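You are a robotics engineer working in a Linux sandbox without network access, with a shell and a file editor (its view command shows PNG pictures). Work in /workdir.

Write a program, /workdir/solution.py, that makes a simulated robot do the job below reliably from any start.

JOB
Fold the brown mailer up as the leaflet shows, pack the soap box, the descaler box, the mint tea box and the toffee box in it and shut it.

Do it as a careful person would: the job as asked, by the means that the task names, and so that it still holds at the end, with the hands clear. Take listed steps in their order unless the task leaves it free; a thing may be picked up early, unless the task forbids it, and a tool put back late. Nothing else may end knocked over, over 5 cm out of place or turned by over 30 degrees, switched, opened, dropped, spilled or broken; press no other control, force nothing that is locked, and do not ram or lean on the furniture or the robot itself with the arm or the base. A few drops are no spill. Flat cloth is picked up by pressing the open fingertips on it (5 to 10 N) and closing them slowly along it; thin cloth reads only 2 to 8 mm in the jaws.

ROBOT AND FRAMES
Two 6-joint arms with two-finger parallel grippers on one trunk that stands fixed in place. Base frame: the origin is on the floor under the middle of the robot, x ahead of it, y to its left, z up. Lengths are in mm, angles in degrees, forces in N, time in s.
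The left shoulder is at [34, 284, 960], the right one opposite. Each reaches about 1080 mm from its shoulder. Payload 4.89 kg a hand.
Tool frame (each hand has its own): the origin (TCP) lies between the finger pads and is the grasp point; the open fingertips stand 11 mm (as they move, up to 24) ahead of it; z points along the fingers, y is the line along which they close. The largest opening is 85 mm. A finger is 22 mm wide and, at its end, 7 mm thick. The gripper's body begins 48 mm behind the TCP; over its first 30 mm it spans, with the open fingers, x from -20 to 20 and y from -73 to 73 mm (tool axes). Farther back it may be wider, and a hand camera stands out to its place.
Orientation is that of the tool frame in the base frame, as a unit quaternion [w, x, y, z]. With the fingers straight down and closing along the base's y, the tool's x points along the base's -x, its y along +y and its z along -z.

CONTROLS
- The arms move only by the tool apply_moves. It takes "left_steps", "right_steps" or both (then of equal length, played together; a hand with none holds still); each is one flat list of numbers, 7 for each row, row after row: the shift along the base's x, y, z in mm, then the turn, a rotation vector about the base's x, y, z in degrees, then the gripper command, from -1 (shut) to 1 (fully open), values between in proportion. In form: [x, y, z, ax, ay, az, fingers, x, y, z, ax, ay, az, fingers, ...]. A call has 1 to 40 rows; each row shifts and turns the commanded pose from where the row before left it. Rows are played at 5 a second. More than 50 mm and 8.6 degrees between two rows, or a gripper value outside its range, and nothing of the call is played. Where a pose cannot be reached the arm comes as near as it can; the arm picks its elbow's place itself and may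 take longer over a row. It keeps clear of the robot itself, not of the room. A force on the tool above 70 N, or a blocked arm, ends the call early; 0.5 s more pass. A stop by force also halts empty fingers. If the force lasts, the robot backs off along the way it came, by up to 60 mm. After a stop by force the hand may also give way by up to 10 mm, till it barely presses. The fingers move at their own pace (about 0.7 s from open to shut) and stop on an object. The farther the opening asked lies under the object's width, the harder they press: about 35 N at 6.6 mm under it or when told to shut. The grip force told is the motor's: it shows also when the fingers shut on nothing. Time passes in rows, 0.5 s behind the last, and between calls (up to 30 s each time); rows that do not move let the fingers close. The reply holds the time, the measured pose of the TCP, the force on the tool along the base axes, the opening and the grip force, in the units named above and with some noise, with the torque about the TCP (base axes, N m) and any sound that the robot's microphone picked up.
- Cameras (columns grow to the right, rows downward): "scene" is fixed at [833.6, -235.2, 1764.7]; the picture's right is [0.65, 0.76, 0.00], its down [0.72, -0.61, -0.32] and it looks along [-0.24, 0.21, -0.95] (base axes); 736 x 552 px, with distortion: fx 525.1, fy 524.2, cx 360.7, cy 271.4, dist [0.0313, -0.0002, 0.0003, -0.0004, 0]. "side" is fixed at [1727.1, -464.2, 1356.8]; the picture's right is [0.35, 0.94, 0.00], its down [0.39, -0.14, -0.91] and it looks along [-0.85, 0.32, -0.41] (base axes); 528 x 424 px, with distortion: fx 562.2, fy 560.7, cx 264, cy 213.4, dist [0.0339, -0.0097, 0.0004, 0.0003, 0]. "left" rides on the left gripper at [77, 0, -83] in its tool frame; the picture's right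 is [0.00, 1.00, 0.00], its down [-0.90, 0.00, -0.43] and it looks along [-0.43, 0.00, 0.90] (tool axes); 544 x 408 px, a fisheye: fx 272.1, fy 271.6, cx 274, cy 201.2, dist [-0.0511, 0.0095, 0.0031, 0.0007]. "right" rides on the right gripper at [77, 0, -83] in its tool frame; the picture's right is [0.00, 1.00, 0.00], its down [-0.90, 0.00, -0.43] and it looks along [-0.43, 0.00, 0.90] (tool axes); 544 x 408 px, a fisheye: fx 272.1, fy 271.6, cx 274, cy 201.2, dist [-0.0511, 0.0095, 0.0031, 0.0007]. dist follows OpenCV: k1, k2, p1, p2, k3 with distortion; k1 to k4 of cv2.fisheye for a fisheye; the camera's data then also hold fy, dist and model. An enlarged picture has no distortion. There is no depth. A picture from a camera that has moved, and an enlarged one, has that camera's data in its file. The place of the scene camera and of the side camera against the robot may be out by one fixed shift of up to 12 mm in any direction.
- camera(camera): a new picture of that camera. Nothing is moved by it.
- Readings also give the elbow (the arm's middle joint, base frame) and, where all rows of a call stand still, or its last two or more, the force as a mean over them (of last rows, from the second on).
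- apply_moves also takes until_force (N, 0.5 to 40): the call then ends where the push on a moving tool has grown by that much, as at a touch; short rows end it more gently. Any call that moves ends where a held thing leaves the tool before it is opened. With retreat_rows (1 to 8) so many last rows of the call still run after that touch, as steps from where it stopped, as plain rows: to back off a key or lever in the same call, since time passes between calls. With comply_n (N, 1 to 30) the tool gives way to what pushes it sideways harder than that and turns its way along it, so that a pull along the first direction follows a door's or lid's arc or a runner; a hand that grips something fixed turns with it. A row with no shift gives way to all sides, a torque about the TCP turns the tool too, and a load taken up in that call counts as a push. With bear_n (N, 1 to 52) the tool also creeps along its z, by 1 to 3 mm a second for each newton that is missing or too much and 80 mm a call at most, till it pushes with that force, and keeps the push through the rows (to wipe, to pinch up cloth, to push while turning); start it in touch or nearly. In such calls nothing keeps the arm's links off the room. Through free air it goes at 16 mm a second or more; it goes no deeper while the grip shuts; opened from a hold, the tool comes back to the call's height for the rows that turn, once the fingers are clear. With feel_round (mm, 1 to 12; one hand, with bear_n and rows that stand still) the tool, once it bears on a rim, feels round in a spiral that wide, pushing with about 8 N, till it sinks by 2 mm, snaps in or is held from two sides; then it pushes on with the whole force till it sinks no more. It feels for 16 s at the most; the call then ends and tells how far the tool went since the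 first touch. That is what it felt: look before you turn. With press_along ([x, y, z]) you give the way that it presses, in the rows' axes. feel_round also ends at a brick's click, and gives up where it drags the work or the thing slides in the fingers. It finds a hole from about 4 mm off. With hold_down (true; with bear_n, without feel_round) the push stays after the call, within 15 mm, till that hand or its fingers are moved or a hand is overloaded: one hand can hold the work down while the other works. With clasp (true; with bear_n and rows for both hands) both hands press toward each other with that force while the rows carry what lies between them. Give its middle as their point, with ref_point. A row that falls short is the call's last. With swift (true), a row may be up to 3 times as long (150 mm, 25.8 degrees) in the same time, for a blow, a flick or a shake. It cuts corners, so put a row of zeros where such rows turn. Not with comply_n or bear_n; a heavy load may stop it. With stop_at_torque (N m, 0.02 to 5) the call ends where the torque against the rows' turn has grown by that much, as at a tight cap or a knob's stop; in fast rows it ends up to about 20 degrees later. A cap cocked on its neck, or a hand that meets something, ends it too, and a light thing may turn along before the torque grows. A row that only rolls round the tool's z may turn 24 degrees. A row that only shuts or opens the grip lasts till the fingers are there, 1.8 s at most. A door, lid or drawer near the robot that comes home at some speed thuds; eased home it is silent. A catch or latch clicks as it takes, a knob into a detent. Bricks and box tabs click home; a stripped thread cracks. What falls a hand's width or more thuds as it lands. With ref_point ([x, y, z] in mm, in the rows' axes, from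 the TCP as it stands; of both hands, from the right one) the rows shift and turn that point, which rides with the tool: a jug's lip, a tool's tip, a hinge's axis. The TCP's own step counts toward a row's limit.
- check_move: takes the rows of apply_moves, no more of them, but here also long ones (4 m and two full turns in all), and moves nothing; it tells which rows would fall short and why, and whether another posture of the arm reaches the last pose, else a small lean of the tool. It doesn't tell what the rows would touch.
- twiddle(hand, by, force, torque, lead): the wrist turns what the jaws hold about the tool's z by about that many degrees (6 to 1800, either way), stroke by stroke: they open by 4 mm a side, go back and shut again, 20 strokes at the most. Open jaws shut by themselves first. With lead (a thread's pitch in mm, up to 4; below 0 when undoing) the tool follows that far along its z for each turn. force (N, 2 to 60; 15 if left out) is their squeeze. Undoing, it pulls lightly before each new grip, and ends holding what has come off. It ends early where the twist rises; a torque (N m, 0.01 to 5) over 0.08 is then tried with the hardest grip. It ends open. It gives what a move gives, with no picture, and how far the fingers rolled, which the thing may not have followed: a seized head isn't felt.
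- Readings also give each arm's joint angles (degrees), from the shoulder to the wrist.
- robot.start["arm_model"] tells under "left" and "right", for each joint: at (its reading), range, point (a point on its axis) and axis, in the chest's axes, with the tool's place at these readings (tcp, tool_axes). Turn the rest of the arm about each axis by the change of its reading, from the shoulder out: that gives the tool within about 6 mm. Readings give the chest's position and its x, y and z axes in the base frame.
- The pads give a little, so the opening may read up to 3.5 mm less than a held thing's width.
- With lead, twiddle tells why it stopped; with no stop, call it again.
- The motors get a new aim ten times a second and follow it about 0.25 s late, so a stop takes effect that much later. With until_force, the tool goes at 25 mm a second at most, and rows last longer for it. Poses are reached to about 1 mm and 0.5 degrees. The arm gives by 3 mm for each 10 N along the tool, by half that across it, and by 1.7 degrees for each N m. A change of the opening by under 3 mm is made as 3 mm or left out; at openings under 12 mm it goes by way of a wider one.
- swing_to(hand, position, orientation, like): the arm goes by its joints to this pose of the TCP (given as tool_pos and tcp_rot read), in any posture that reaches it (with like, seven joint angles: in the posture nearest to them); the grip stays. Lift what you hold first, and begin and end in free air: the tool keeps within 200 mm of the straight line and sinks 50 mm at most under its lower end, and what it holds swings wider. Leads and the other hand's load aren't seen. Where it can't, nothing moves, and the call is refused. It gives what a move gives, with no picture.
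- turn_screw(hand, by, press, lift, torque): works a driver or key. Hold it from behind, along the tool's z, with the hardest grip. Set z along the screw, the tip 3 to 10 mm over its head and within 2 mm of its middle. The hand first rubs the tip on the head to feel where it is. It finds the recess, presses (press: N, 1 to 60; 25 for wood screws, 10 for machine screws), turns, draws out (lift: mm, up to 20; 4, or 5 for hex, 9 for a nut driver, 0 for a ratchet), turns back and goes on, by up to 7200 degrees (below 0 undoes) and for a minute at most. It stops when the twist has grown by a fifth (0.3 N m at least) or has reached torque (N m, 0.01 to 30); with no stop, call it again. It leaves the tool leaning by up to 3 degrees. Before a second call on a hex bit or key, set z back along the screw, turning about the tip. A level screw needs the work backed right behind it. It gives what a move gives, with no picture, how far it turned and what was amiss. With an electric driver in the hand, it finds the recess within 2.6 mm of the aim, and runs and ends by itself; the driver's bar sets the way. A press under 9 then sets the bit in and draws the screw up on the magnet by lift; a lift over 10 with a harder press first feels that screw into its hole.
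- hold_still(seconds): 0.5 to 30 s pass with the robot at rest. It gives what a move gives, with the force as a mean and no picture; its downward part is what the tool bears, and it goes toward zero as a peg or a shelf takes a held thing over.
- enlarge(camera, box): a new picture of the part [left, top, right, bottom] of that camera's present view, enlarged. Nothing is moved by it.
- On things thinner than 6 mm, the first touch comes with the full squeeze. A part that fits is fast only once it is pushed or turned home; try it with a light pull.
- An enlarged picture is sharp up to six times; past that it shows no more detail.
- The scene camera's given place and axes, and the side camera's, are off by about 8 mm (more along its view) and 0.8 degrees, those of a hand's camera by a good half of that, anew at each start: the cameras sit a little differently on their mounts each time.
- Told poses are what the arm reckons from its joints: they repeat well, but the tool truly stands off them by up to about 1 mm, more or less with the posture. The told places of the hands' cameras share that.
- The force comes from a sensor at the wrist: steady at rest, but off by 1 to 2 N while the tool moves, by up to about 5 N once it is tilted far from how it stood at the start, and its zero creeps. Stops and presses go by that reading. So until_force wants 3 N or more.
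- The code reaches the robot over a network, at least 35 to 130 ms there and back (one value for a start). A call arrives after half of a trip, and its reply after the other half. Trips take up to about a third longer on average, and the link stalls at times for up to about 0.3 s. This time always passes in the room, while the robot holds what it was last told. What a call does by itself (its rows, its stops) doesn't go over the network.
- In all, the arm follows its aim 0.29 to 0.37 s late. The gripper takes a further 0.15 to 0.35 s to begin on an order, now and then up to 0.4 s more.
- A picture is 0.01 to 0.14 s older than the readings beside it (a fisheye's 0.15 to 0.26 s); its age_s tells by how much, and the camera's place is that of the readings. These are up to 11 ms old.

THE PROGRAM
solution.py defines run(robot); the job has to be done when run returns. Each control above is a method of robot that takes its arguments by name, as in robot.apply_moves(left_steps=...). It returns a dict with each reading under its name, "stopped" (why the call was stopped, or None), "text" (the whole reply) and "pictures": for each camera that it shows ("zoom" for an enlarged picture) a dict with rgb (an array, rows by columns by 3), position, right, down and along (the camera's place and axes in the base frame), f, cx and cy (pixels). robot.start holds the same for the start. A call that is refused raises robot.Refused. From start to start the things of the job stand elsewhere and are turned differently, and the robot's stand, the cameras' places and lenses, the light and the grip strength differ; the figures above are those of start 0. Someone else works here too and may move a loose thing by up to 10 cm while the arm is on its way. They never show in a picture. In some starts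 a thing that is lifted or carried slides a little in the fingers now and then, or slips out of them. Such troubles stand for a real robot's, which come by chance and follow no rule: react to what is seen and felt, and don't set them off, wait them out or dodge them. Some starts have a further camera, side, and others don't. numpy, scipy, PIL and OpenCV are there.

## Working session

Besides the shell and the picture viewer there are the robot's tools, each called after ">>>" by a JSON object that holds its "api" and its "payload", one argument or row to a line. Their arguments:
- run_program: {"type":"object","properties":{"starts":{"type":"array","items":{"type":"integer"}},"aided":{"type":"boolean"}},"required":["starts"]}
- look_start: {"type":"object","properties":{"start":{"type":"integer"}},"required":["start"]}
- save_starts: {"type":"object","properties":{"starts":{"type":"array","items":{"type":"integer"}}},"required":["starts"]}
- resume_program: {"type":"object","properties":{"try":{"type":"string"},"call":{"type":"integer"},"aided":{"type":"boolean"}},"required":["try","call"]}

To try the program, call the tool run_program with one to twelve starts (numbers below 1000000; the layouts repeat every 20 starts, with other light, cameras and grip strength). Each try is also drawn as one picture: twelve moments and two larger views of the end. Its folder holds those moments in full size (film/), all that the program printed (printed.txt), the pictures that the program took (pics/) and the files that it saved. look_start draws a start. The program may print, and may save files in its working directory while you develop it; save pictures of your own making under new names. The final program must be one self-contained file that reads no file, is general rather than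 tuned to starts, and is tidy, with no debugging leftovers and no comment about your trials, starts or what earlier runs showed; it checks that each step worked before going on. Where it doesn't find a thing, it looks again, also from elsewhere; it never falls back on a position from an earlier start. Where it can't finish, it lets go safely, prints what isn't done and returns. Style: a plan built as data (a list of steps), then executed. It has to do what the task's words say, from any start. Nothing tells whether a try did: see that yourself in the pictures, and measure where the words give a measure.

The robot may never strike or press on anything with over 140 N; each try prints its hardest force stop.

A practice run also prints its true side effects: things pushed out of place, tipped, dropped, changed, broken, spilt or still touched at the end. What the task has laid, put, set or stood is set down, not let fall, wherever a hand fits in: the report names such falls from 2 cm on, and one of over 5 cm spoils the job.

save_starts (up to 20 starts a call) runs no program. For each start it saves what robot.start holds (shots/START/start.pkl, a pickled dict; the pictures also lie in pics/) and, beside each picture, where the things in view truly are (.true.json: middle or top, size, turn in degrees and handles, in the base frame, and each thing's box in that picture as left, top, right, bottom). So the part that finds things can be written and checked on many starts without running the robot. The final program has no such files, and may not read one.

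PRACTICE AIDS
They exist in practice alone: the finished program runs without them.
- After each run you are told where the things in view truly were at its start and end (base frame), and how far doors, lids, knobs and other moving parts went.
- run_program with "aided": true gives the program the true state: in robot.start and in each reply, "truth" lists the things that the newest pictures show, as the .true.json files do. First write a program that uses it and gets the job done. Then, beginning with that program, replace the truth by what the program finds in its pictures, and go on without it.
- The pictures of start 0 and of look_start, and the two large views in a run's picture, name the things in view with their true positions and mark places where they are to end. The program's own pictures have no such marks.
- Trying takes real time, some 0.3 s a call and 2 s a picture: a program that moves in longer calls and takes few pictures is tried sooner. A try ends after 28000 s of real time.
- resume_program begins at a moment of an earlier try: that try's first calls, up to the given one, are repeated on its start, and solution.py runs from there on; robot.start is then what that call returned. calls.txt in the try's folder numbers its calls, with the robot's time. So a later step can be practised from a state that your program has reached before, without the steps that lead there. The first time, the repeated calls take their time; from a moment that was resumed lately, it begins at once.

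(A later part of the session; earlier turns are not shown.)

View /workdir/mine/all0.png

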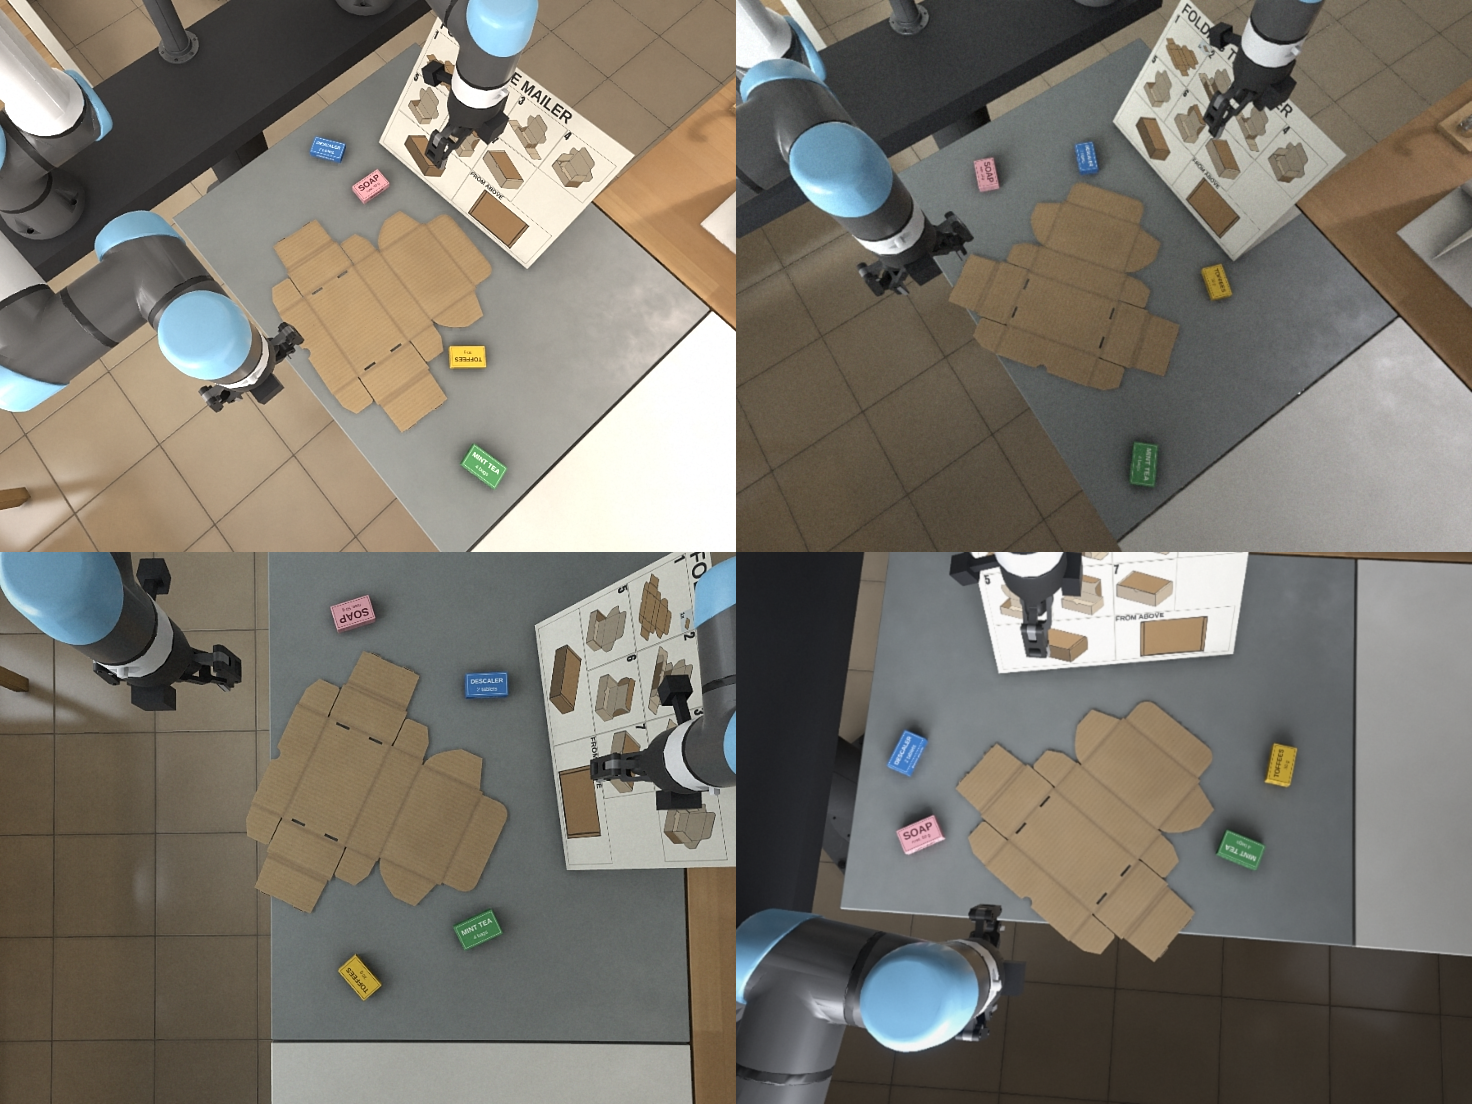

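View /workdir/mine/all1.png

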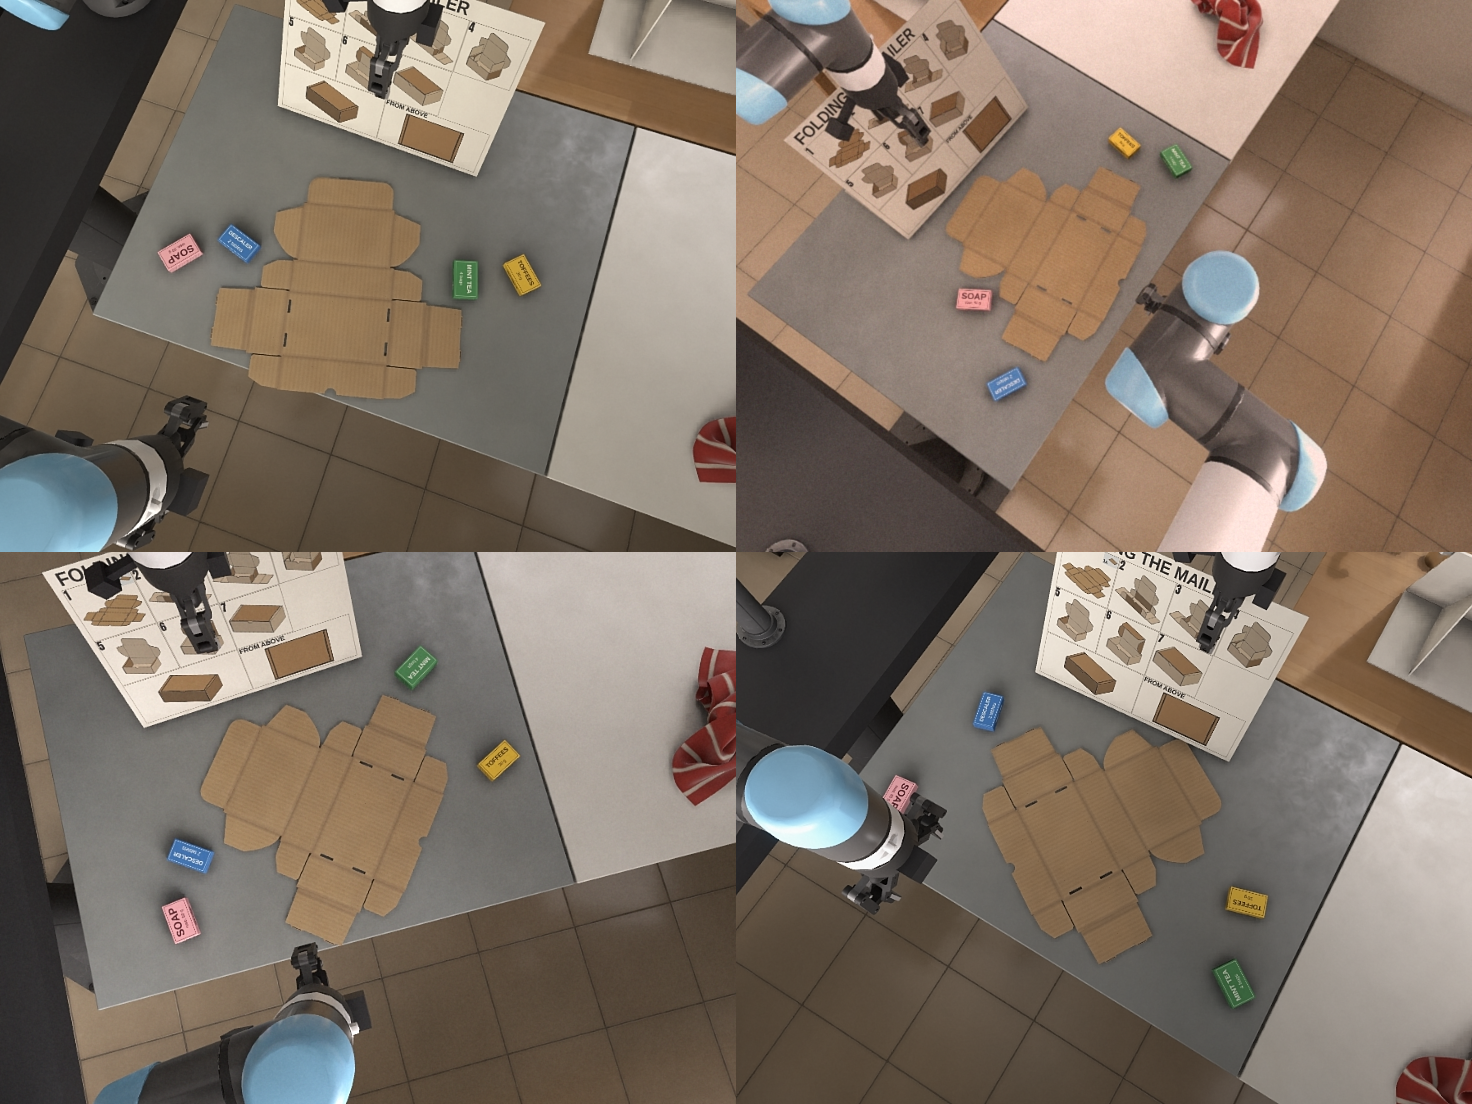

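View /workdir/mine/all2.png

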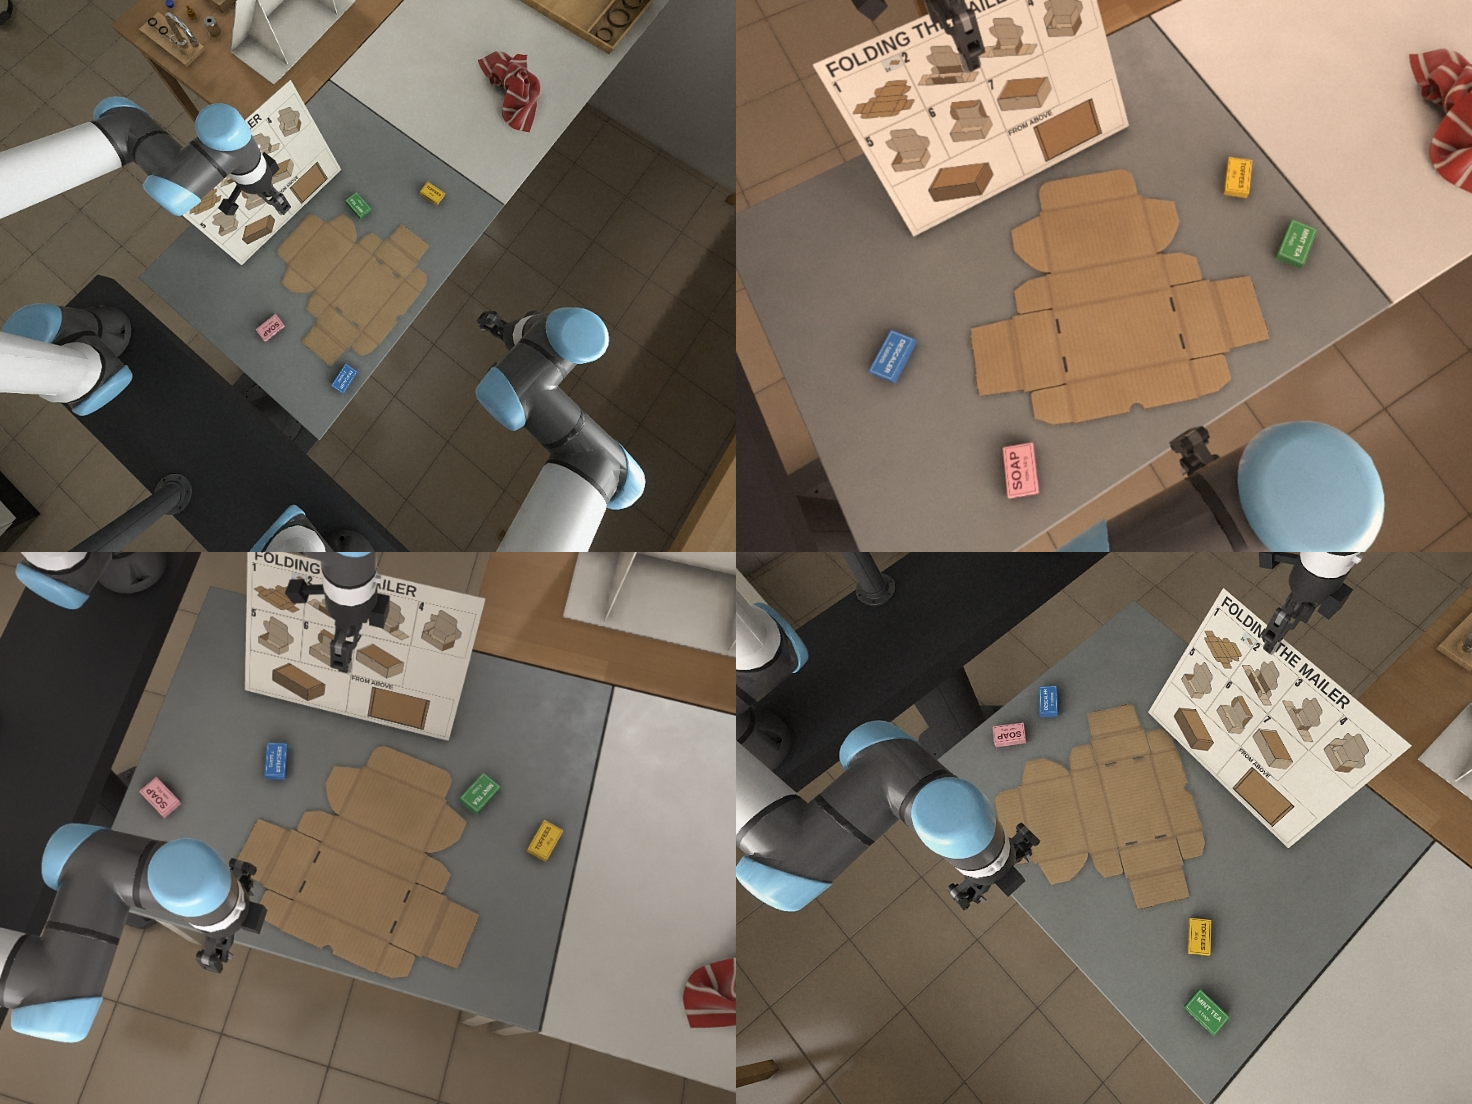

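View /workdir/mine/all4.png

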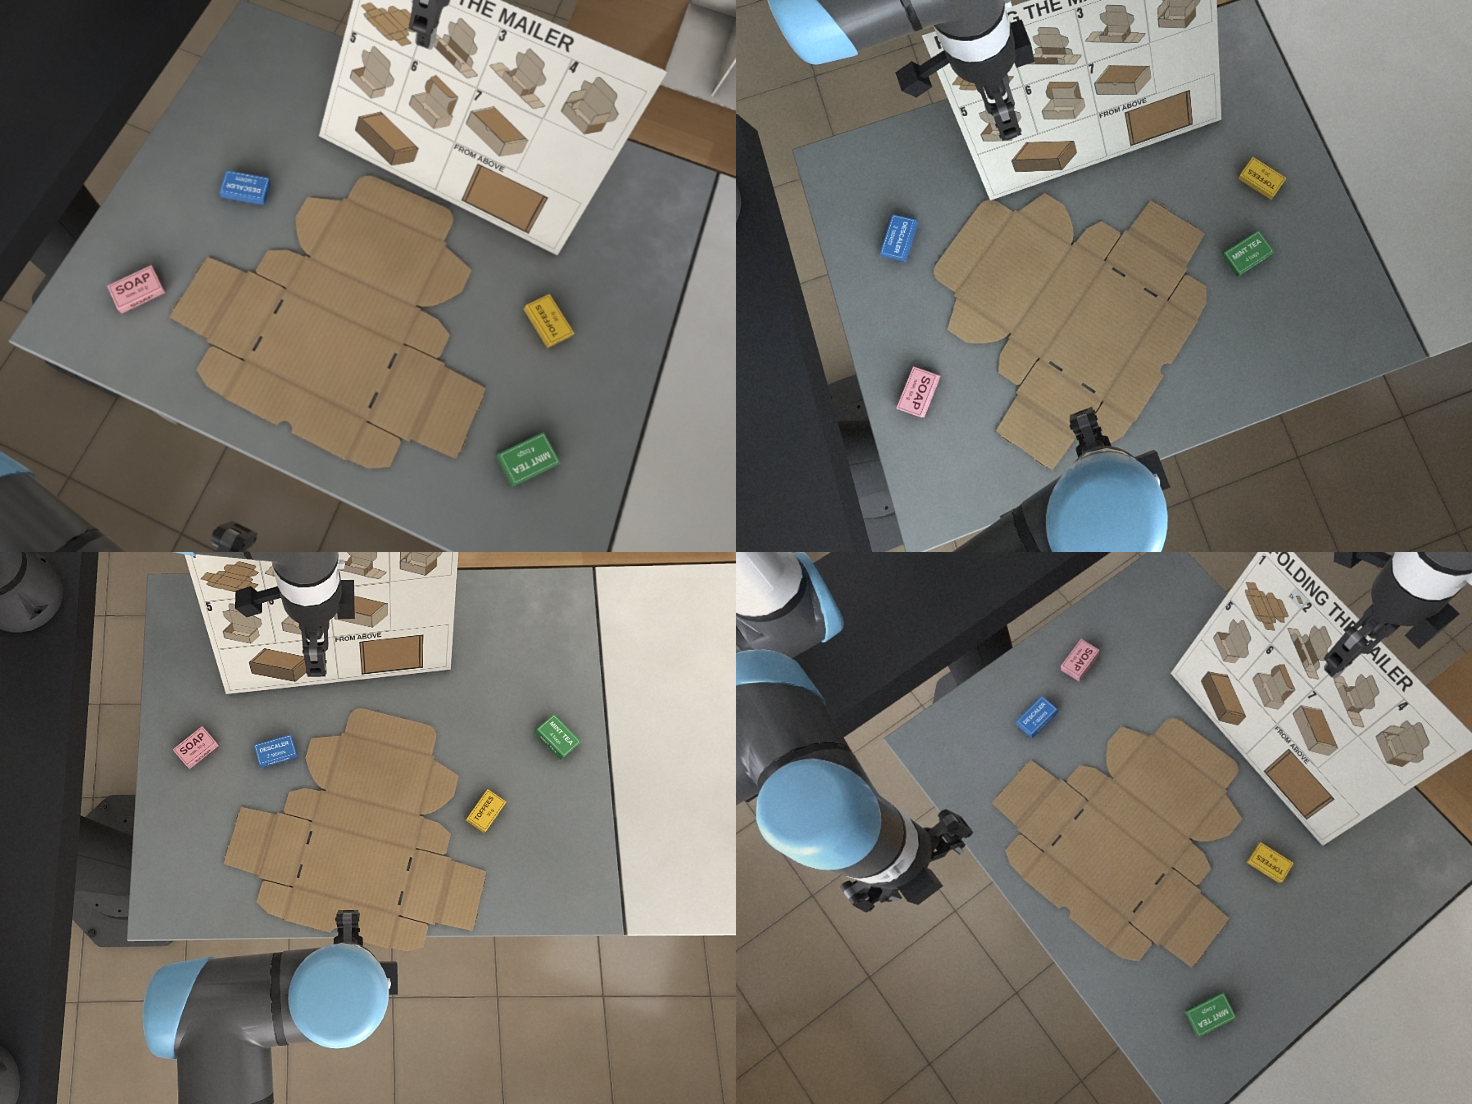

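```bash
cd /workdir; cat > solution.py <<'E'
import numpy as np, pickle
def run(robot):
    r=robot.apply_moves(left_steps=[-25,15,10,0,0,0,1]*10,right_steps=[0,-10,0,0,0,0,1]*10)
    print(r['text']); print(r.keys(), r['pictures'].keys()); print(r.get('truth'))
    r=robot.enlarge(camera='scene',box=[370,10,650,280])
    r=robot.enlarge(camera='scene',box=[260,200,500,440])
    print(r['text']); print(r.get('truth'))
    print({k:v for k,v in r['pictures']['zoom'].items() if k!='rgb'})
    r=robot.enlarge(camera='side',box=[320,95,490,265])
    r=robot.enlarge(camera='side',box=[60,70,180,190])
    print([m for m in dir(robot) if not m.startswith('_')])
E
python3 -c "import mujoco; print(mujoco.__version__)"
```

```text
3.10.0
```

>>> {"api": "run_program", "payload": {
  "starts": [0],
  "aided": true
}}

```text
start 0: the program ran to its end; ended at 3 s after 5 calls; force stops 0; side effects: none; picture: runs/002_start0/film.png
truly, at the start (base frame, mm): brown mailer middle [632.0, -95.0, 741.0], turned -5.0 degrees; soap box middle [433.0, 116.0, 749.0], turned 87.0 degrees; brown mailer inside top [632.0, -91.0, 743.0], turned -5.0 degrees; descaler box middle [303.0, 104.0, 748.0], turned 34.0 degrees; mint tea box middle [987.0, -96.0, 749.0], turned 14.0 degrees; toffee box middle [829.0, 18.0, 748.0], turned -130.0 degrees; leaflet middle [562.0, 314.0, 873.0], turned 5.0 degrees; brown mailer tuck flap middle [657.0, 166.0, 741.0], turned to -0.0 degrees (shut 90.0, open 0.0); brown mailer left lid wing middle [540.0, 93.0, 741.0], turned to 0.0 degrees (shut 90.0, open 0.0); brown mailer front wall middle [623.0, -184.0, 741.0], turned to 0.0 degrees (shut 90.0, open 0.0); brown mailer right front ear middle [744.0, -194.0, 741.0],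 turned to -0.0 degrees (shut 90.0, open 0.0); brown mailer lid middle [649.0, 82.0, 741.0], turned to -0.0 degrees (shut 90.0, open 0.0); brown mailer left front ear middle [503.0, -171.0, 741.0], turned to -0.0 degrees (shut 90.0, open 0.0); brown mailer left back ear middle [519.0, 4.0, 741.0], turned to 0.0 degrees (shut 90.0, open 0.0); brown mailer back wall middle [640.0, -6.0, 741.0], turned to -0.0 degrees (shut 90.0, open 0.0); brown mailer right outer wall middle [760.0, -107.0, 741.0], turned to -0.0 degrees (shut 90.0, open 0.0)
truly, at the end (base frame, mm): brown mailer middle [632.0, -95.0, 741.0], turned -5.0 degrees; soap box middle [433.0, 116.0, 749.0], turned 87.0 degrees; brown mailer inside top [632.0, -91.0, 743.0], turned -5.0 degrees; descaler box middle [303.0, 104.0, 748.0], turned 34.0 degrees; mint tea box middle [987.0, -96.0, 749.0], turned 14.0 degrees; toffee box middle [829.0, 18.0, 748.0], turned -130.0 degrees; brown mailer front wall middle [623.0, -184.0, 741.0], turned to 0.0 degrees (shut 90.0, open 0.0); brown mailer right front ear middle [744.0, -194.0, 741.0], turned to -0.0 degrees (shut 90.0, open 0.0); brown mailer left front ear middle [503.0, -171.0, 741.0], turned to -0.0 degrees (shut 90.0, open 0.0); leaflet middle [562.0, 314.0, 873.0], turned 5.0 degrees; brown mailer right outer wall middle [760.0, -107.0, 741.0], turned to -0.0 degrees (shut 90.0, open 0.0); brown mailer right wall top middle [794.0, -111.0, 741.0], turned to 0.0 degrees (shut 90.0, open 0.0); brown mailer right inner wall middle [827.0, -114.0, 741.0], turned to 0.0 degrees (shut 90.0, open 0.0); brown mailer left outer wall middle [503.0, -83.0, 741.0], turned to -0.0 degrees (shut 90.0, open 0.0); brown mailer left wall top middle [469.0, -79.0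, 741.0], turned to 0.0 degrees (shut 90.0, open 0.0)
truly, parts that move: brown mailer tuck flap turns from 90 (shut) to 0 (open) degrees: -0 at the start, -0 to -0 on the way, -0 at the end; brown mailer left lid wing turns from 90 (shut) to 0 (open) degrees: 0 at the start, 0 to 0 on the way, 0 at the end; brown mailer front wall turns from 90 (shut) to 0 (open) degrees: 0 at the start, 0 to 0 on the way, 0 at the end; brown mailer right front ear turns from 90 (shut) to 0 (open) degrees: -0 at the start, -0 to -0 on the way, -0 at the end; brown mailer lid turns from 90 (shut) to 0 (open) degrees: -0 at the start, -0 to -0 on the way, -0 at the end; brown mailer left front ear turns from 90 (shut) to 0 (open) degrees: -0 at the start, -0 to -0 on the way, -0 at the end; brown mailer left back ear turns from 90 (shut) to 0 (open) degrees: 0 at the start, 0 to 0 on the way, 0 at the end; brown mailer back wall turns from 90 (shut) to 0 (open) degrees: -0 at the start, -0 to -0 on the way, -0 at the end
 -91.0, 743.0], 'size': [152.0, 91.0], 'yaw': -5.0}, {'name': 'descaler box', 'centre': [303.0, 104.0, 748.0], 'size': [70.0, 40.0, 17.0], 'yaw': 34.0, 'tilt': 0, 'foot_top_z': [740.0, 757.0]}, {'name': 'mint tea box', 'centre': [987.0, -96.0, 749.0], 'size': [70.0, 44.0, 18.0], 'yaw': 14.0, 'tilt': 0, 'foot_top_z': [740.0, 758.0]}, {'name': 'toffee box', 'centre': [829.0, 18.0, 748.0], 'size': [66.0, 40.0, 17.0], 'yaw': -130.0, 'tilt': 0, 'foot_top_z': [740.0, 757.0]}, {'name': 'brown mailer front wall', 'centre': [623.0, -184.0, 741.0], 'moves': 'turns', 'axis': [-1.0, 0.1, 0.0], 'pivot': [626.0, -154.0, 741.0], 'now': 0.0, 'shut_open': [90.0, 0.0]}, {'name': 'brown mailer right front ear', 'centre': [744.0, -194.0, 741.0], 'handles': [[765.0, -192.0, 741.0]], 'moves':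 'turns', 'axis': [-0.1, -1.0, 0.0], 'pivot': [717.0, -194.0, 741.0], 'now': -0.0, 'shut_open': [90.0, 0.0]}, {'name': 'brown mailer left front ear', 'centre': [503.0, -171.0, 741.0], 'handles': [[482.0, -165.0, 741.0]], 'moves': 'turns', 'axis': [0.1, 1.0, 0.0], 'pivot': [528.0, -176.0, 741.0], 'now': -0.0, 'shut_open': [90.0, 0.0]}, {'name': 'leaflet', 'centre': [562.0, 314.0, 873.0], 'size': [420.0, 193.0, 265.0], 'yaw': 5.0, 'tilt': 0, 'foot_top_z': [740.0, 1005.0]}, {'name': 'brown mailer right outer wall', 'centre': [760.0, -107.0, 741.0], 'moves': 'turns', 'axis': [-0.1, -1.0, 0.0], 'pivot': [729.0, -104.0, 741.0], 'now': -0.0, 'shut_open': [90.0, 0.0]}, {'name': 'brown mailer right wall top', 'centre': [794.0, -111.0, 741.0], 'moves': 'turns', 'axis': [-0.1, -1.0, 0.0], 'pivot': [790.0, -110.0, 741.0], 'now': 0.0, 'shut_open': [90.0, 0.0]}, {'name': 'brown mailer right inner wall', 'centre': [827.0, -114.0, 741.0], 'handles': [[849.0, -116.0, 741.0]], 'moves': 'turns', 'axis': [-0.1, -1.0, 0.0], 'pivot': [797.0, -111.0, 741.0], 'now': 0.0, 'shut_open': [90.0, 0.0]}, {'name': 'brown mailer left outer wall', 'centre': [503.0, -83.0, 741.0], 'moves': 'turns', 'axis': [0.1, 1.0, 0.0], 'pivot': [534.0, -86.0, 741.0], 'now': -0.0, 'shut_open': [90.0, 0.0]}, {'name': 'brown mailer left wall top', 'centre': [469.0, -79.0, 741.0], 'moves': 'turns', 'axis': [0.1, 1.0, 0.0], 'pivot': [473.0, -80.0, 741.0], 'now': 0.0, 'shut_open': [90.0, 0.0]}]
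{'position': array([ 833.6, -235.2, 1764.7]), 'right': array([0.6487, 0.761 , 0.    ]), 'down': array([ 0.7215, -0.615 , -0.3181]), 'along': array([-0.2421,  0.2063, -0.9481]), 'f': 1205.2, 'cx': 323.8, 'cy': 164.1, 'age_s': 0.112}
['Refused', 'start']
```

```bash
cd /workdir; ls -R runs; cat runs/002_start0/calls.txt; cut -c1-400 runs/002_start0/printed.txt
```

```text
runs:
002_start0

runs/002_start0:
calls.txt
film
film.png
pics
printed.txt
solution.py

runs/002_start0/film:
00_0s.png
01_0s.png
02_0s.png
03_0s.png
04_0s.png
05_0s.png
06_3s.png
07_3s.png
08_3s.png
09_3s.png
10_3s.png
11_3s.png

runs/002_start0/pics:
000_left.json
000_left.png
000_right.json
000_right.png
000_scene.json
000_scene.png
000_side.json
000_side.png
002_zoom.json
002_zoom.png
003_zoom.json
003_zoom.png
004_zoom.json
004_zoom.png
005_zoom.json
005_zoom.png
1 2.8 s apply_moves
2 2.9 s enlarge
3 3.0 s enlarge
4 3.1 s enlarge
5 3.2 s enlarge
clock: 2.8
left_tool_pos: [321.3, 335.8, 1106.6]
left_tcp_rot: [0.002, 0.0, 1.0, -0.001]
left_force: [-0.4, -0.1, -0.4]
left_moment: [0.03, -0.05, 0.01]
left_gripper_width: 85.2
left_gripper_force: 0.1
left_joint angles: [-11.5, -36.2, 0.0, 119.5, 83.5, 89.9, -11.5]
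left_elbow: [-184.0, 363.0, 1303.0]
right_tool_pos: [653.0, -382.0, 1007.3]
right_tcp_rot: [0.0, 0.0, 1.0, 0.0]
right_force: [-0.6, 0.4, 0.0]
right_moment: [-0.07, -0.07, -0.01]
right_gripper_width: 85.2
right_gripper_force: 0.0
right_joint angles: [-9.4, 14.5, 0.0, 93.7, 108.2, 89.9, -9.4]
right_elbow: [166.0, -430.1, 1371.0]
left joints allow a turn about the tool's z of: [160.0, -180.0]
right joints allow a turn about the tool's z of: [180.0, -160.0]
chest position: [-0.0, -0.2, 960.1]
chest axes: [[1.0, 0.0001, 0.0001], [-0.0001, 1.0, 0.0], [-0.0001, 0.0, 1.0]]
dict_keys(['stopped', 'text', 'clock', 'left_tool_pos', 'left_tcp_rot', 'left_force', 'left_moment', 'left_gripper_width', 'left_gripper_force', 'left_joint angles', 'left_elbow', 'right_tool_pos', 'right_tcp_rot', 'right_force', 'right_moment', 'right_gripper_width', 'right_gripper_force', 'right_joint angles', 'right_elbow', "left joints allow a turn about the tool's z of", "right joints allow a
[{'name': 'brown mailer', 'centre': [632.0, -95.0, 741.0], 'size': [196.0, 118.0, 3.0], 'yaw': -5.0, 'tilt': 0, 'foot_top_z': [740.0, 743.0]}, {'name': 'soap box', 'centre': [433.0, 116.0, 749.0], 'size': [68.0, 42.0, 18.0], 'yaw': 87.0, 'tilt': 0, 'foot_top_z': [740.0, 758.0]}, {'name': 'brown mailer inside', 'top': [632.0, -91.0, 743.0], 'size': [152.0, 91.0], 'yaw': -5.0}, {'name': 'descaler bo
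2.30 times; it has an f, cx and cy of its own
[{'name': 'brown mailer', 'centre': [632.0, -95.0, 741.0], 'size': [196.0, 118.0, 3.0], 'yaw': -5.0, 'tilt': 0, 'foot_top_z': [740.0, 743.0]}, {'name': 'soap box', 'centre': [433.0, 116.0, 749.0], 'size': [68.0, 42.0, 18.0], 'yaw': 87.0, 'tilt': 0, 'foot_top_z': [740.0, 758.0]}, {'name': 'brown mailer inside', 'top': [632.0, -91.0, 743.0], 'size': [152.0, 91.0], 'yaw': -5.0}, {'name': 'descaler bo
{'position': array([ 833.6, -235.2, 1764.7]), 'right': array([0.6487, 0.761 , 0.    ]), 'down': array([ 0.7215, -0.615 , -0.3181]), 'along': array([-0.2421,  0.2063, -0.9481]), 'f': 1205.2, 'cx': 323.8, 'cy': 164.1, 'age_s': 0.112}
['Refused', 'start']
```

View /workdir/runs/002_start0/pics/002_zoom.png

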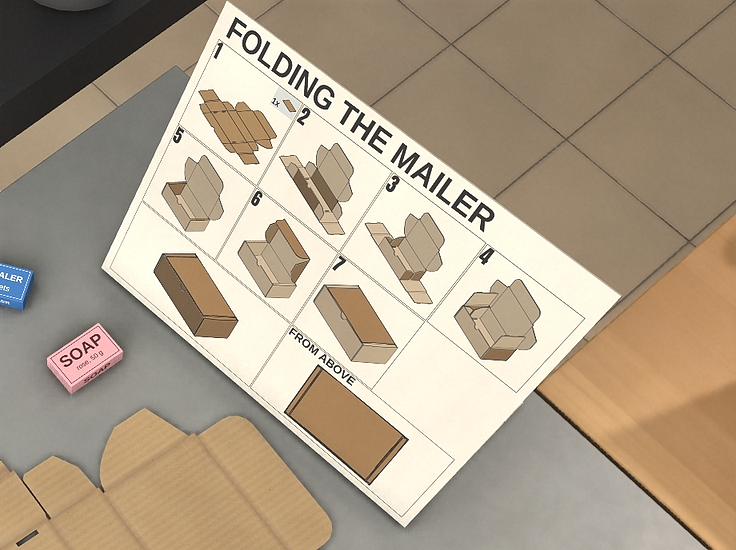

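View /workdir/runs/002_start0/pics/003_zoom.png

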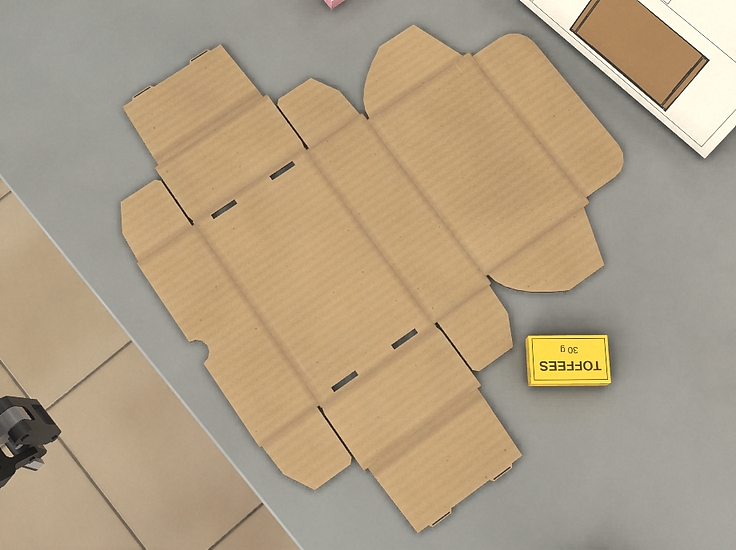

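View /workdir/runs/002_start0/pics/005_zoom.png

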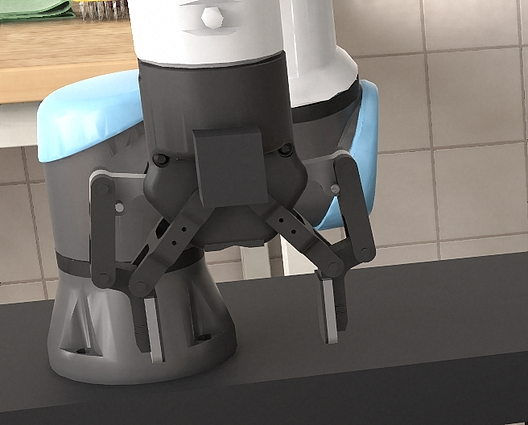

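```bash
cd /workdir; cat > solution.py <<'E'
import numpy as np, pickle
def run(robot):
    r=robot.apply_moves(left_steps=[-25,15,10,0,0,0,1]*10,right_steps=[0,-10,0,0,0,0,1]*10)
    for b in ([425,30,535,115],[490,70,600,155],[500,110,610,195],[440,100,550,185],[400,75,510,160]):
        robot.enlarge(camera='scene',box=b)
    for b in ([265,210,385,300],[375,200,495,290],[265,290,385,380],[375,270,495,360],[330,345,450,435]):
        robot.enlarge(camera='scene',box=b)
E
python3 - <<'E'
import json,glob,numpy as np
from collections import defaultdict
A=defaultdict(list)
for s in range(20):
    T={}
    for f in glob.glob(f'/workdir/shots/{s}/pics/*.true.json'):
        for t in json.load(open(f))['things']: T[t['name']]=t
    m=T['brown mailer'];c=np.array(m['centre'][:2]);a=np.radians(m['yaw'])
    for k in ('tuck flap','lid'):
        if 'brown mailer '+k in T:
            d=np.array(T['brown mailer '+k]['centre'][:2])-c; a=np.arctan2(-d[0],d[1]);break
    R=np.array([[np.cos(a),np.sin(a)],[-np.sin(a),np.cos(a)]])
    for n,t in T.items():
        if 'pivot' in t:
            A[n].append(np.r_[R@(np.array(t['centre'][:2])-c),R@(np.array(t['pivot'][:2])-c),R@(np.array(t['handles'][0][:2])-c) if 'handles' in t else [0,0],t['shut_open']])
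for n,v in sorted(A.items()): print(n,len(v),np.round(np.mean(v,0),1))
E
```

```text
brown mailer back wall 10 [-0.1 89.6 -0.  59.   0.   0.  90.   0. ]
brown mailer front wall 17 [  0.1 -89.2   0.2 -58.9   0.    0.   90.    0. ]
brown mailer left back ear 14 [-121.2   88.   -94.8   90.1 -141.8   84.    90.     0. ]
brown mailer left front ear 18 [-121.   -88.3  -94.7  -90.3 -141.7  -84.4   90.     0. ]
brown mailer left inner wall 11 [-196.1   -0.3 -166.    -0.3 -218.3   -0.4   90.     0. ]
brown mailer left lid wing 16 [-109.5  178.3  -87.1  175.8 -131.2  190.7   90.     0. ]
brown mailer left outer wall 12 [-1.288e+02 -2.000e-01 -9.800e+01 -1.000e-01  0.000e+00  0.000e+00
  9.000e+01  0.000e+00]
brown mailer left wall top 13 [-162.7   -0.3 -159.2   -0.2    0.     0.    90.     0. ]
brown mailer lid 18 [-0.000e+00  1.775e+02  1.000e-01  1.200e+02  0.000e+00  0.000e+00
  9.000e+01  0.000e+00]
brown mailer right back ear 3 [121.   88.3  94.7  90.3 141.9  84.3  90.    0. ]
brown mailer right front ear 13 [121.3 -88.   94.9 -90.1 141.9 -84.2  90.    0. ]
brown mailer right lid wing 8 [109.8 178.5  87.1 175.9 131.1 190.5  90.    0. ]
brown mailer right outer wall 8 [1.291e+02 1.000e-01 9.840e+01 2.000e-01 0.000e+00 0.000e+00 9.000e+01
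 0.000e+00]
brown mailer right wall top 1 [163.3  -0.2 160.1  -0.3   0.    0.   90.    0. ]
brown mailer tuck flap 18 [ -0.  261.8   0.  234.7   0.  280.7  90.    0. ]
```

>>> {"api": "run_program", "payload": {
  "starts": [0]
}}

```text
start 0: the program ran to its end; ended at 4 s after 11 calls; force stops 0; side effects: none; picture: runs/003_start0/film.png
truly, at the start (base frame, mm): brown mailer middle [632.0, -95.0, 741.0], turned -5.0 degrees; soap box middle [433.0, 116.0, 749.0], turned 87.0 degrees; brown mailer inside top [632.0, -91.0, 743.0], turned -5.0 degrees; descaler box middle [303.0, 104.0, 748.0], turned 34.0 degrees; mint tea box middle [987.0, -96.0, 749.0], turned 14.0 degrees; toffee box middle [829.0, 18.0, 748.0], turned -130.0 degrees; leaflet middle [562.0, 314.0, 873.0], turned 5.0 degrees; brown mailer tuck flap middle [657.0, 166.0, 741.0], turned to -0.0 degrees (shut 90.0, open 0.0); brown mailer left lid wing middle [540.0, 93.0, 741.0], turned to 0.0 degrees (shut 90.0, open 0.0); brown mailer front wall middle [623.0, -184.0, 741.0], turned to 0.0 degrees (shut 90.0, open 0.0); brown mailer right front ear middle [744.0, -194.0, 741.0], turned to -0.0 degrees (shut 90.0, open 0.0); brown mailer lid middle [649.0, 82.0, 741.0], turned to -0.0 degrees (shut 90.0, open 0.0); brown mailer left front ear middle [503.0, -171.0, 741.0], turned to -0.0 degrees (shut 90.0, open 0.0); brown mailer left back ear middle [519.0, 4.0, 741.0], turned to 0.0 degrees (shut 90.0, open 0.0); brown mailer back wall middle [640.0, -6.0, 741.0], turned to -0.0 degrees (shut 90.0, open 0.0); brown mailer right outer wall middle [760.0, -107.0, 741.0], turned to -0.0 degrees (shut 90.0, open 0.0)
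truly, at the end (base frame, mm): brown mailer middle [632.0, -95.0, 741.0], turned -5.0 degrees; soap box middle [433.0, 116.0, 749.0], turned 87.0 degrees; brown mailer inside top [632.0, -91.0, 743.0], turned -5.0 degrees; descaler box middle [303.0, 104.0, 748.0], turned 34.0 degrees; mint tea box middle [987.0, -96.0, 749.0], turned 14.0 degrees; toffee box middle [829.0, 18.0, 748.0], turned -130.0 degrees; brown mailer front wall middle [623.0, -184.0, 741.0], turned to 0.0 degrees (shut 90.0, open 0.0); brown mailer right front ear middle [744.0, -194.0, 741.0], turned to -0.0 degrees (shut 90.0, open 0.0); brown mailer left front ear middle [503.0, -171.0, 741.0], turned to -0.0 degrees (shut 90.0, open 0.0); leaflet middle [562.0, 314.0, 873.0], turned 5.0 degrees; brown mailer right outer wall middle [760.0, -107.0, 741.0], turned to -0.0 degrees (shut 90.0, open 0.0); brown mailer right wall top middle [794.0, -111.0, 741.0], turned to 0.0 degrees (shut 90.0, open 0.0); brown mailer right inner wall middle [827.0, -114.0, 741.0], turned to 0.0 degrees (shut 90.0, open 0.0); brown mailer left outer wall middle [503.0, -83.0, 741.0], turned to -0.0 degrees (shut 90.0, open 0.0); brown mailer left wall top middle [469.0, -79.0, 741.0], turned to 0.0 degrees (shut 90.0, open 0.0)
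truly, parts that move: brown mailer tuck flap turns from 90 (shut) to 0 (open) degrees: -0 at the start, -0 to -0 on the way, -0 at the end; brown mailer left lid wing turns from 90 (shut) to 0 (open) degrees: 0 at the start, 0 to 0 on the way, 0 at the end; brown mailer front wall turns from 90 (shut) to 0 (open) degrees: 0 at the start, 0 to 0 on the way, 0 at the end; brown mailer right front ear turns from 90 (shut) to 0 (open) degrees: -0 at the start, -0 to -0 on the way, -0 at the end; brown mailer lid turns from 90 (shut) to 0 (open) degrees: -0 at the start, -0 to -0 on the way, -0 at the end; brown mailer left front ear turns from 90 (shut) to 0 (open) degrees: -0 at the start, -0 to -0 on the way, -0 at the end; brown mailer left back ear turns from 90 (shut) to 0 (open) degrees: 0 at the start, 0 to 0 on the way, 0 at the end; brown mailer back wall turns from 90 (shut) to 0 (open) degrees: -0 at the start, -0 to -0 on the way, -0 at the end
```

```bash
cd /workdir; cat > util.py <<'E'
import json,numpy as np,cv2
from PIL import Image
def load(p):
    c=json.load(open(p[:-4]+'.json'))
    for k in ('position','right','down','along'): c[k]=np.array(c[k])
    c['rgb']=np.array(Image.open(p).convert('RGB'))
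    return c
def proj(c,P):
    P=np.asarray(P,float)-c['position']
    x=P@c['right'];y=P@c['down'];z=P@c['along']
    m=c.get('model')
    if m=='fisheye':
        r=np.hypot(x,y)+1e-9;t=np.arctan2(r,z);k=c['dist']
        td=t*(1+k[0]*t**2+k[1]*t**4+k[2]*t**6+k[3]*t**8);u=x/r*td;v=y/r*td
    else:
        u=x/z;v=y/z
        if m:
            k=c['dist'];r2=u*u+v*v;g=1+k[0]*r2+k[1]*r2**2+k[4]*r2**3
            u,v=u*g+2*k[2]*u*v+k[3]*(r2+2*u*u),v*g+k[2]*(r2+2*v*v)+2*k[3]*u*v
    return np.stack([c['f']*u+c['cx'],c.get('fy',c['f'])*v+c['cy']],-1)
def sample(c,P):
    uv=proj(c,P).astype(np.float32)
    return cv2.remap(c['rgb'],uv[...,0],uv[...,1],cv2.INTER_CUBIC)
E
python3 - <<'E'
from util import *
ims=[Image.open(f'runs/003_start0/pics/00{i}_zoom.png').rotate(35,resample=Image.BICUBIC) for i in (2,3,4,6)]
W=Image.new('RGB',(736*2,552*2))
for i,im in enumerate(ims): W.paste(im,((i%2)*736,(i//2)*552))
W.save('mine/leaf.png')
E
```

```text
(no output)
```

View /workdir/mine/leaf.png

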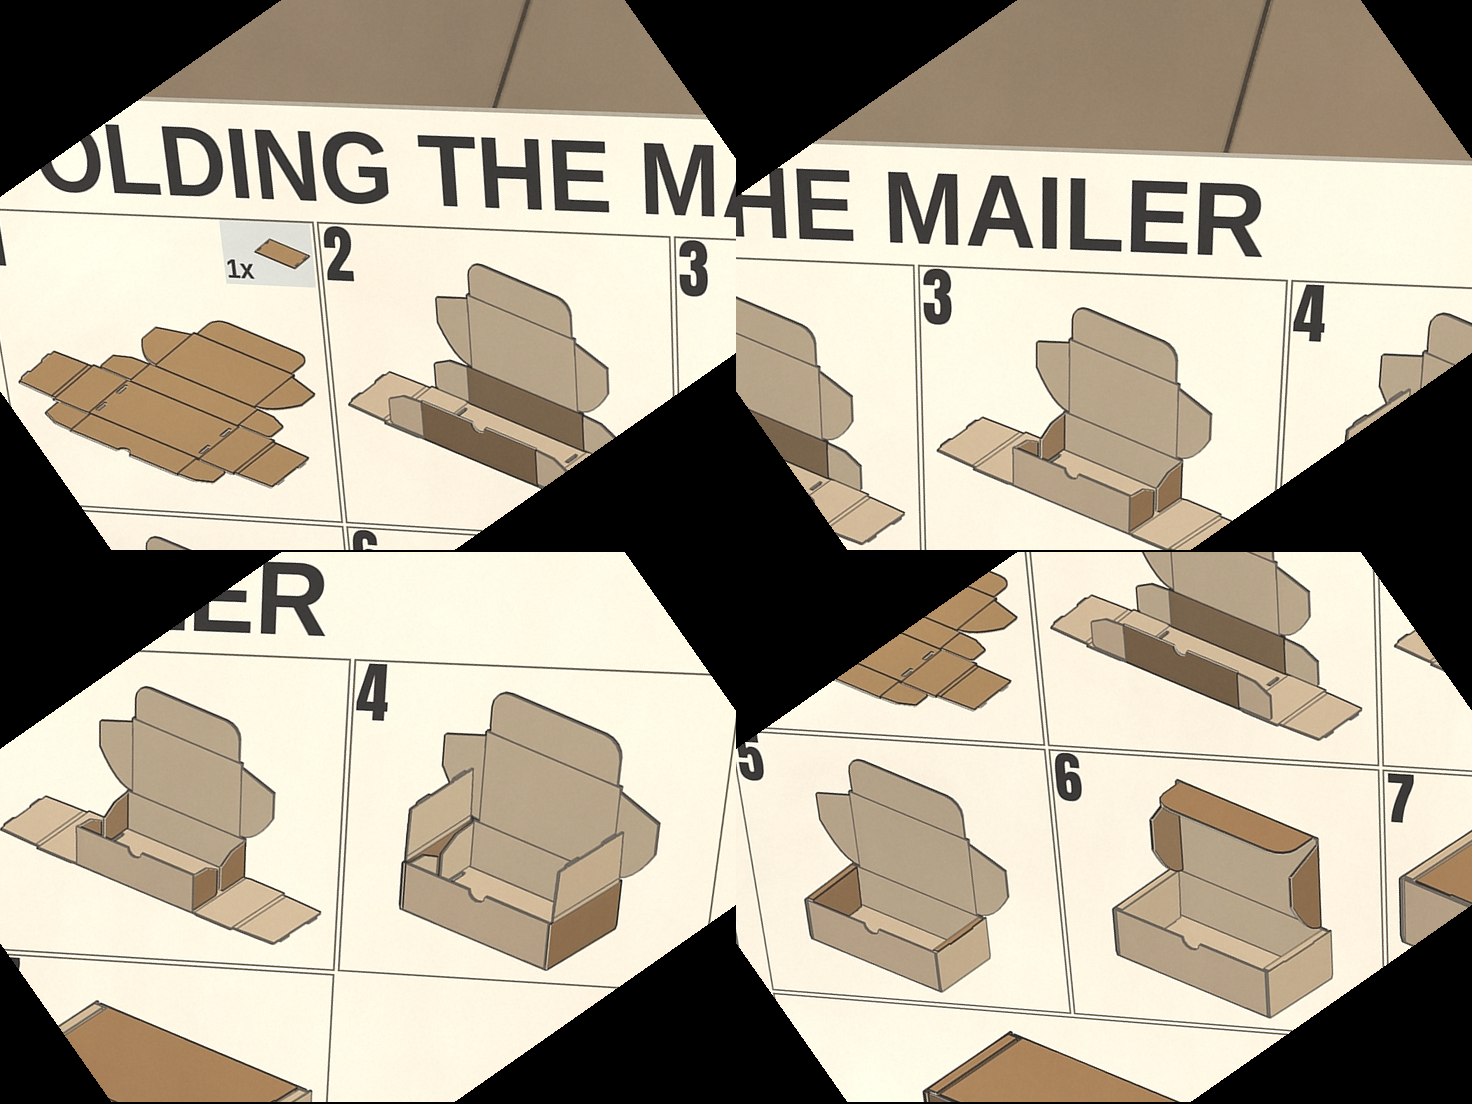

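```bash
cd /workdir; python3 - <<'E'
from util import *
a=np.radians(-5.4);o=np.array([632,-95,742.5])
S=3.0
xs=np.arange(-250,250,1/S);ys=np.arange(310,-140,-1/S)
X,Y=np.meshgrid(xs,ys)
P=o+X[...,None]*np.array([np.cos(a),np.sin(a),0])+Y[...,None]*np.array([-np.sin(a),np.cos(a),0])
out=sample(load('runs/002_start0/pics/003_zoom.png'),P)
for i in range(7,12):
    c=load(f'runs/003_start0/pics/{i:03d}_zoom.png');uv=proj(c,P);m=(uv[...,0]>3)&(uv[...,0]<732)&(uv[...,1]>3)&(uv[...,1]<548)
    out[m]=sample(c,P)[m]
Image.fromarray(out).save('mine/blank_raw.png')
for x in range(-250,251,50):
    cv2.line(out,(int((x+250)*S),0),(int((x+250)*S),12),(0,0,255));cv2.putText(out,str(x),(int((x+250)*S)+2,24),0,.5,(0,0,255))
for y in range(-100,301,50):
    cv2.line(out,(0,int((310-y)*S)),(12,int((310-y)*S)),(0,0,255));cv2.putText(out,str(y),(14,int((310-y)*S)),0,.5,(0,0,255))
Image.fromarray(out).save('mine/blank.png')
E
```

```text
(no output)
```

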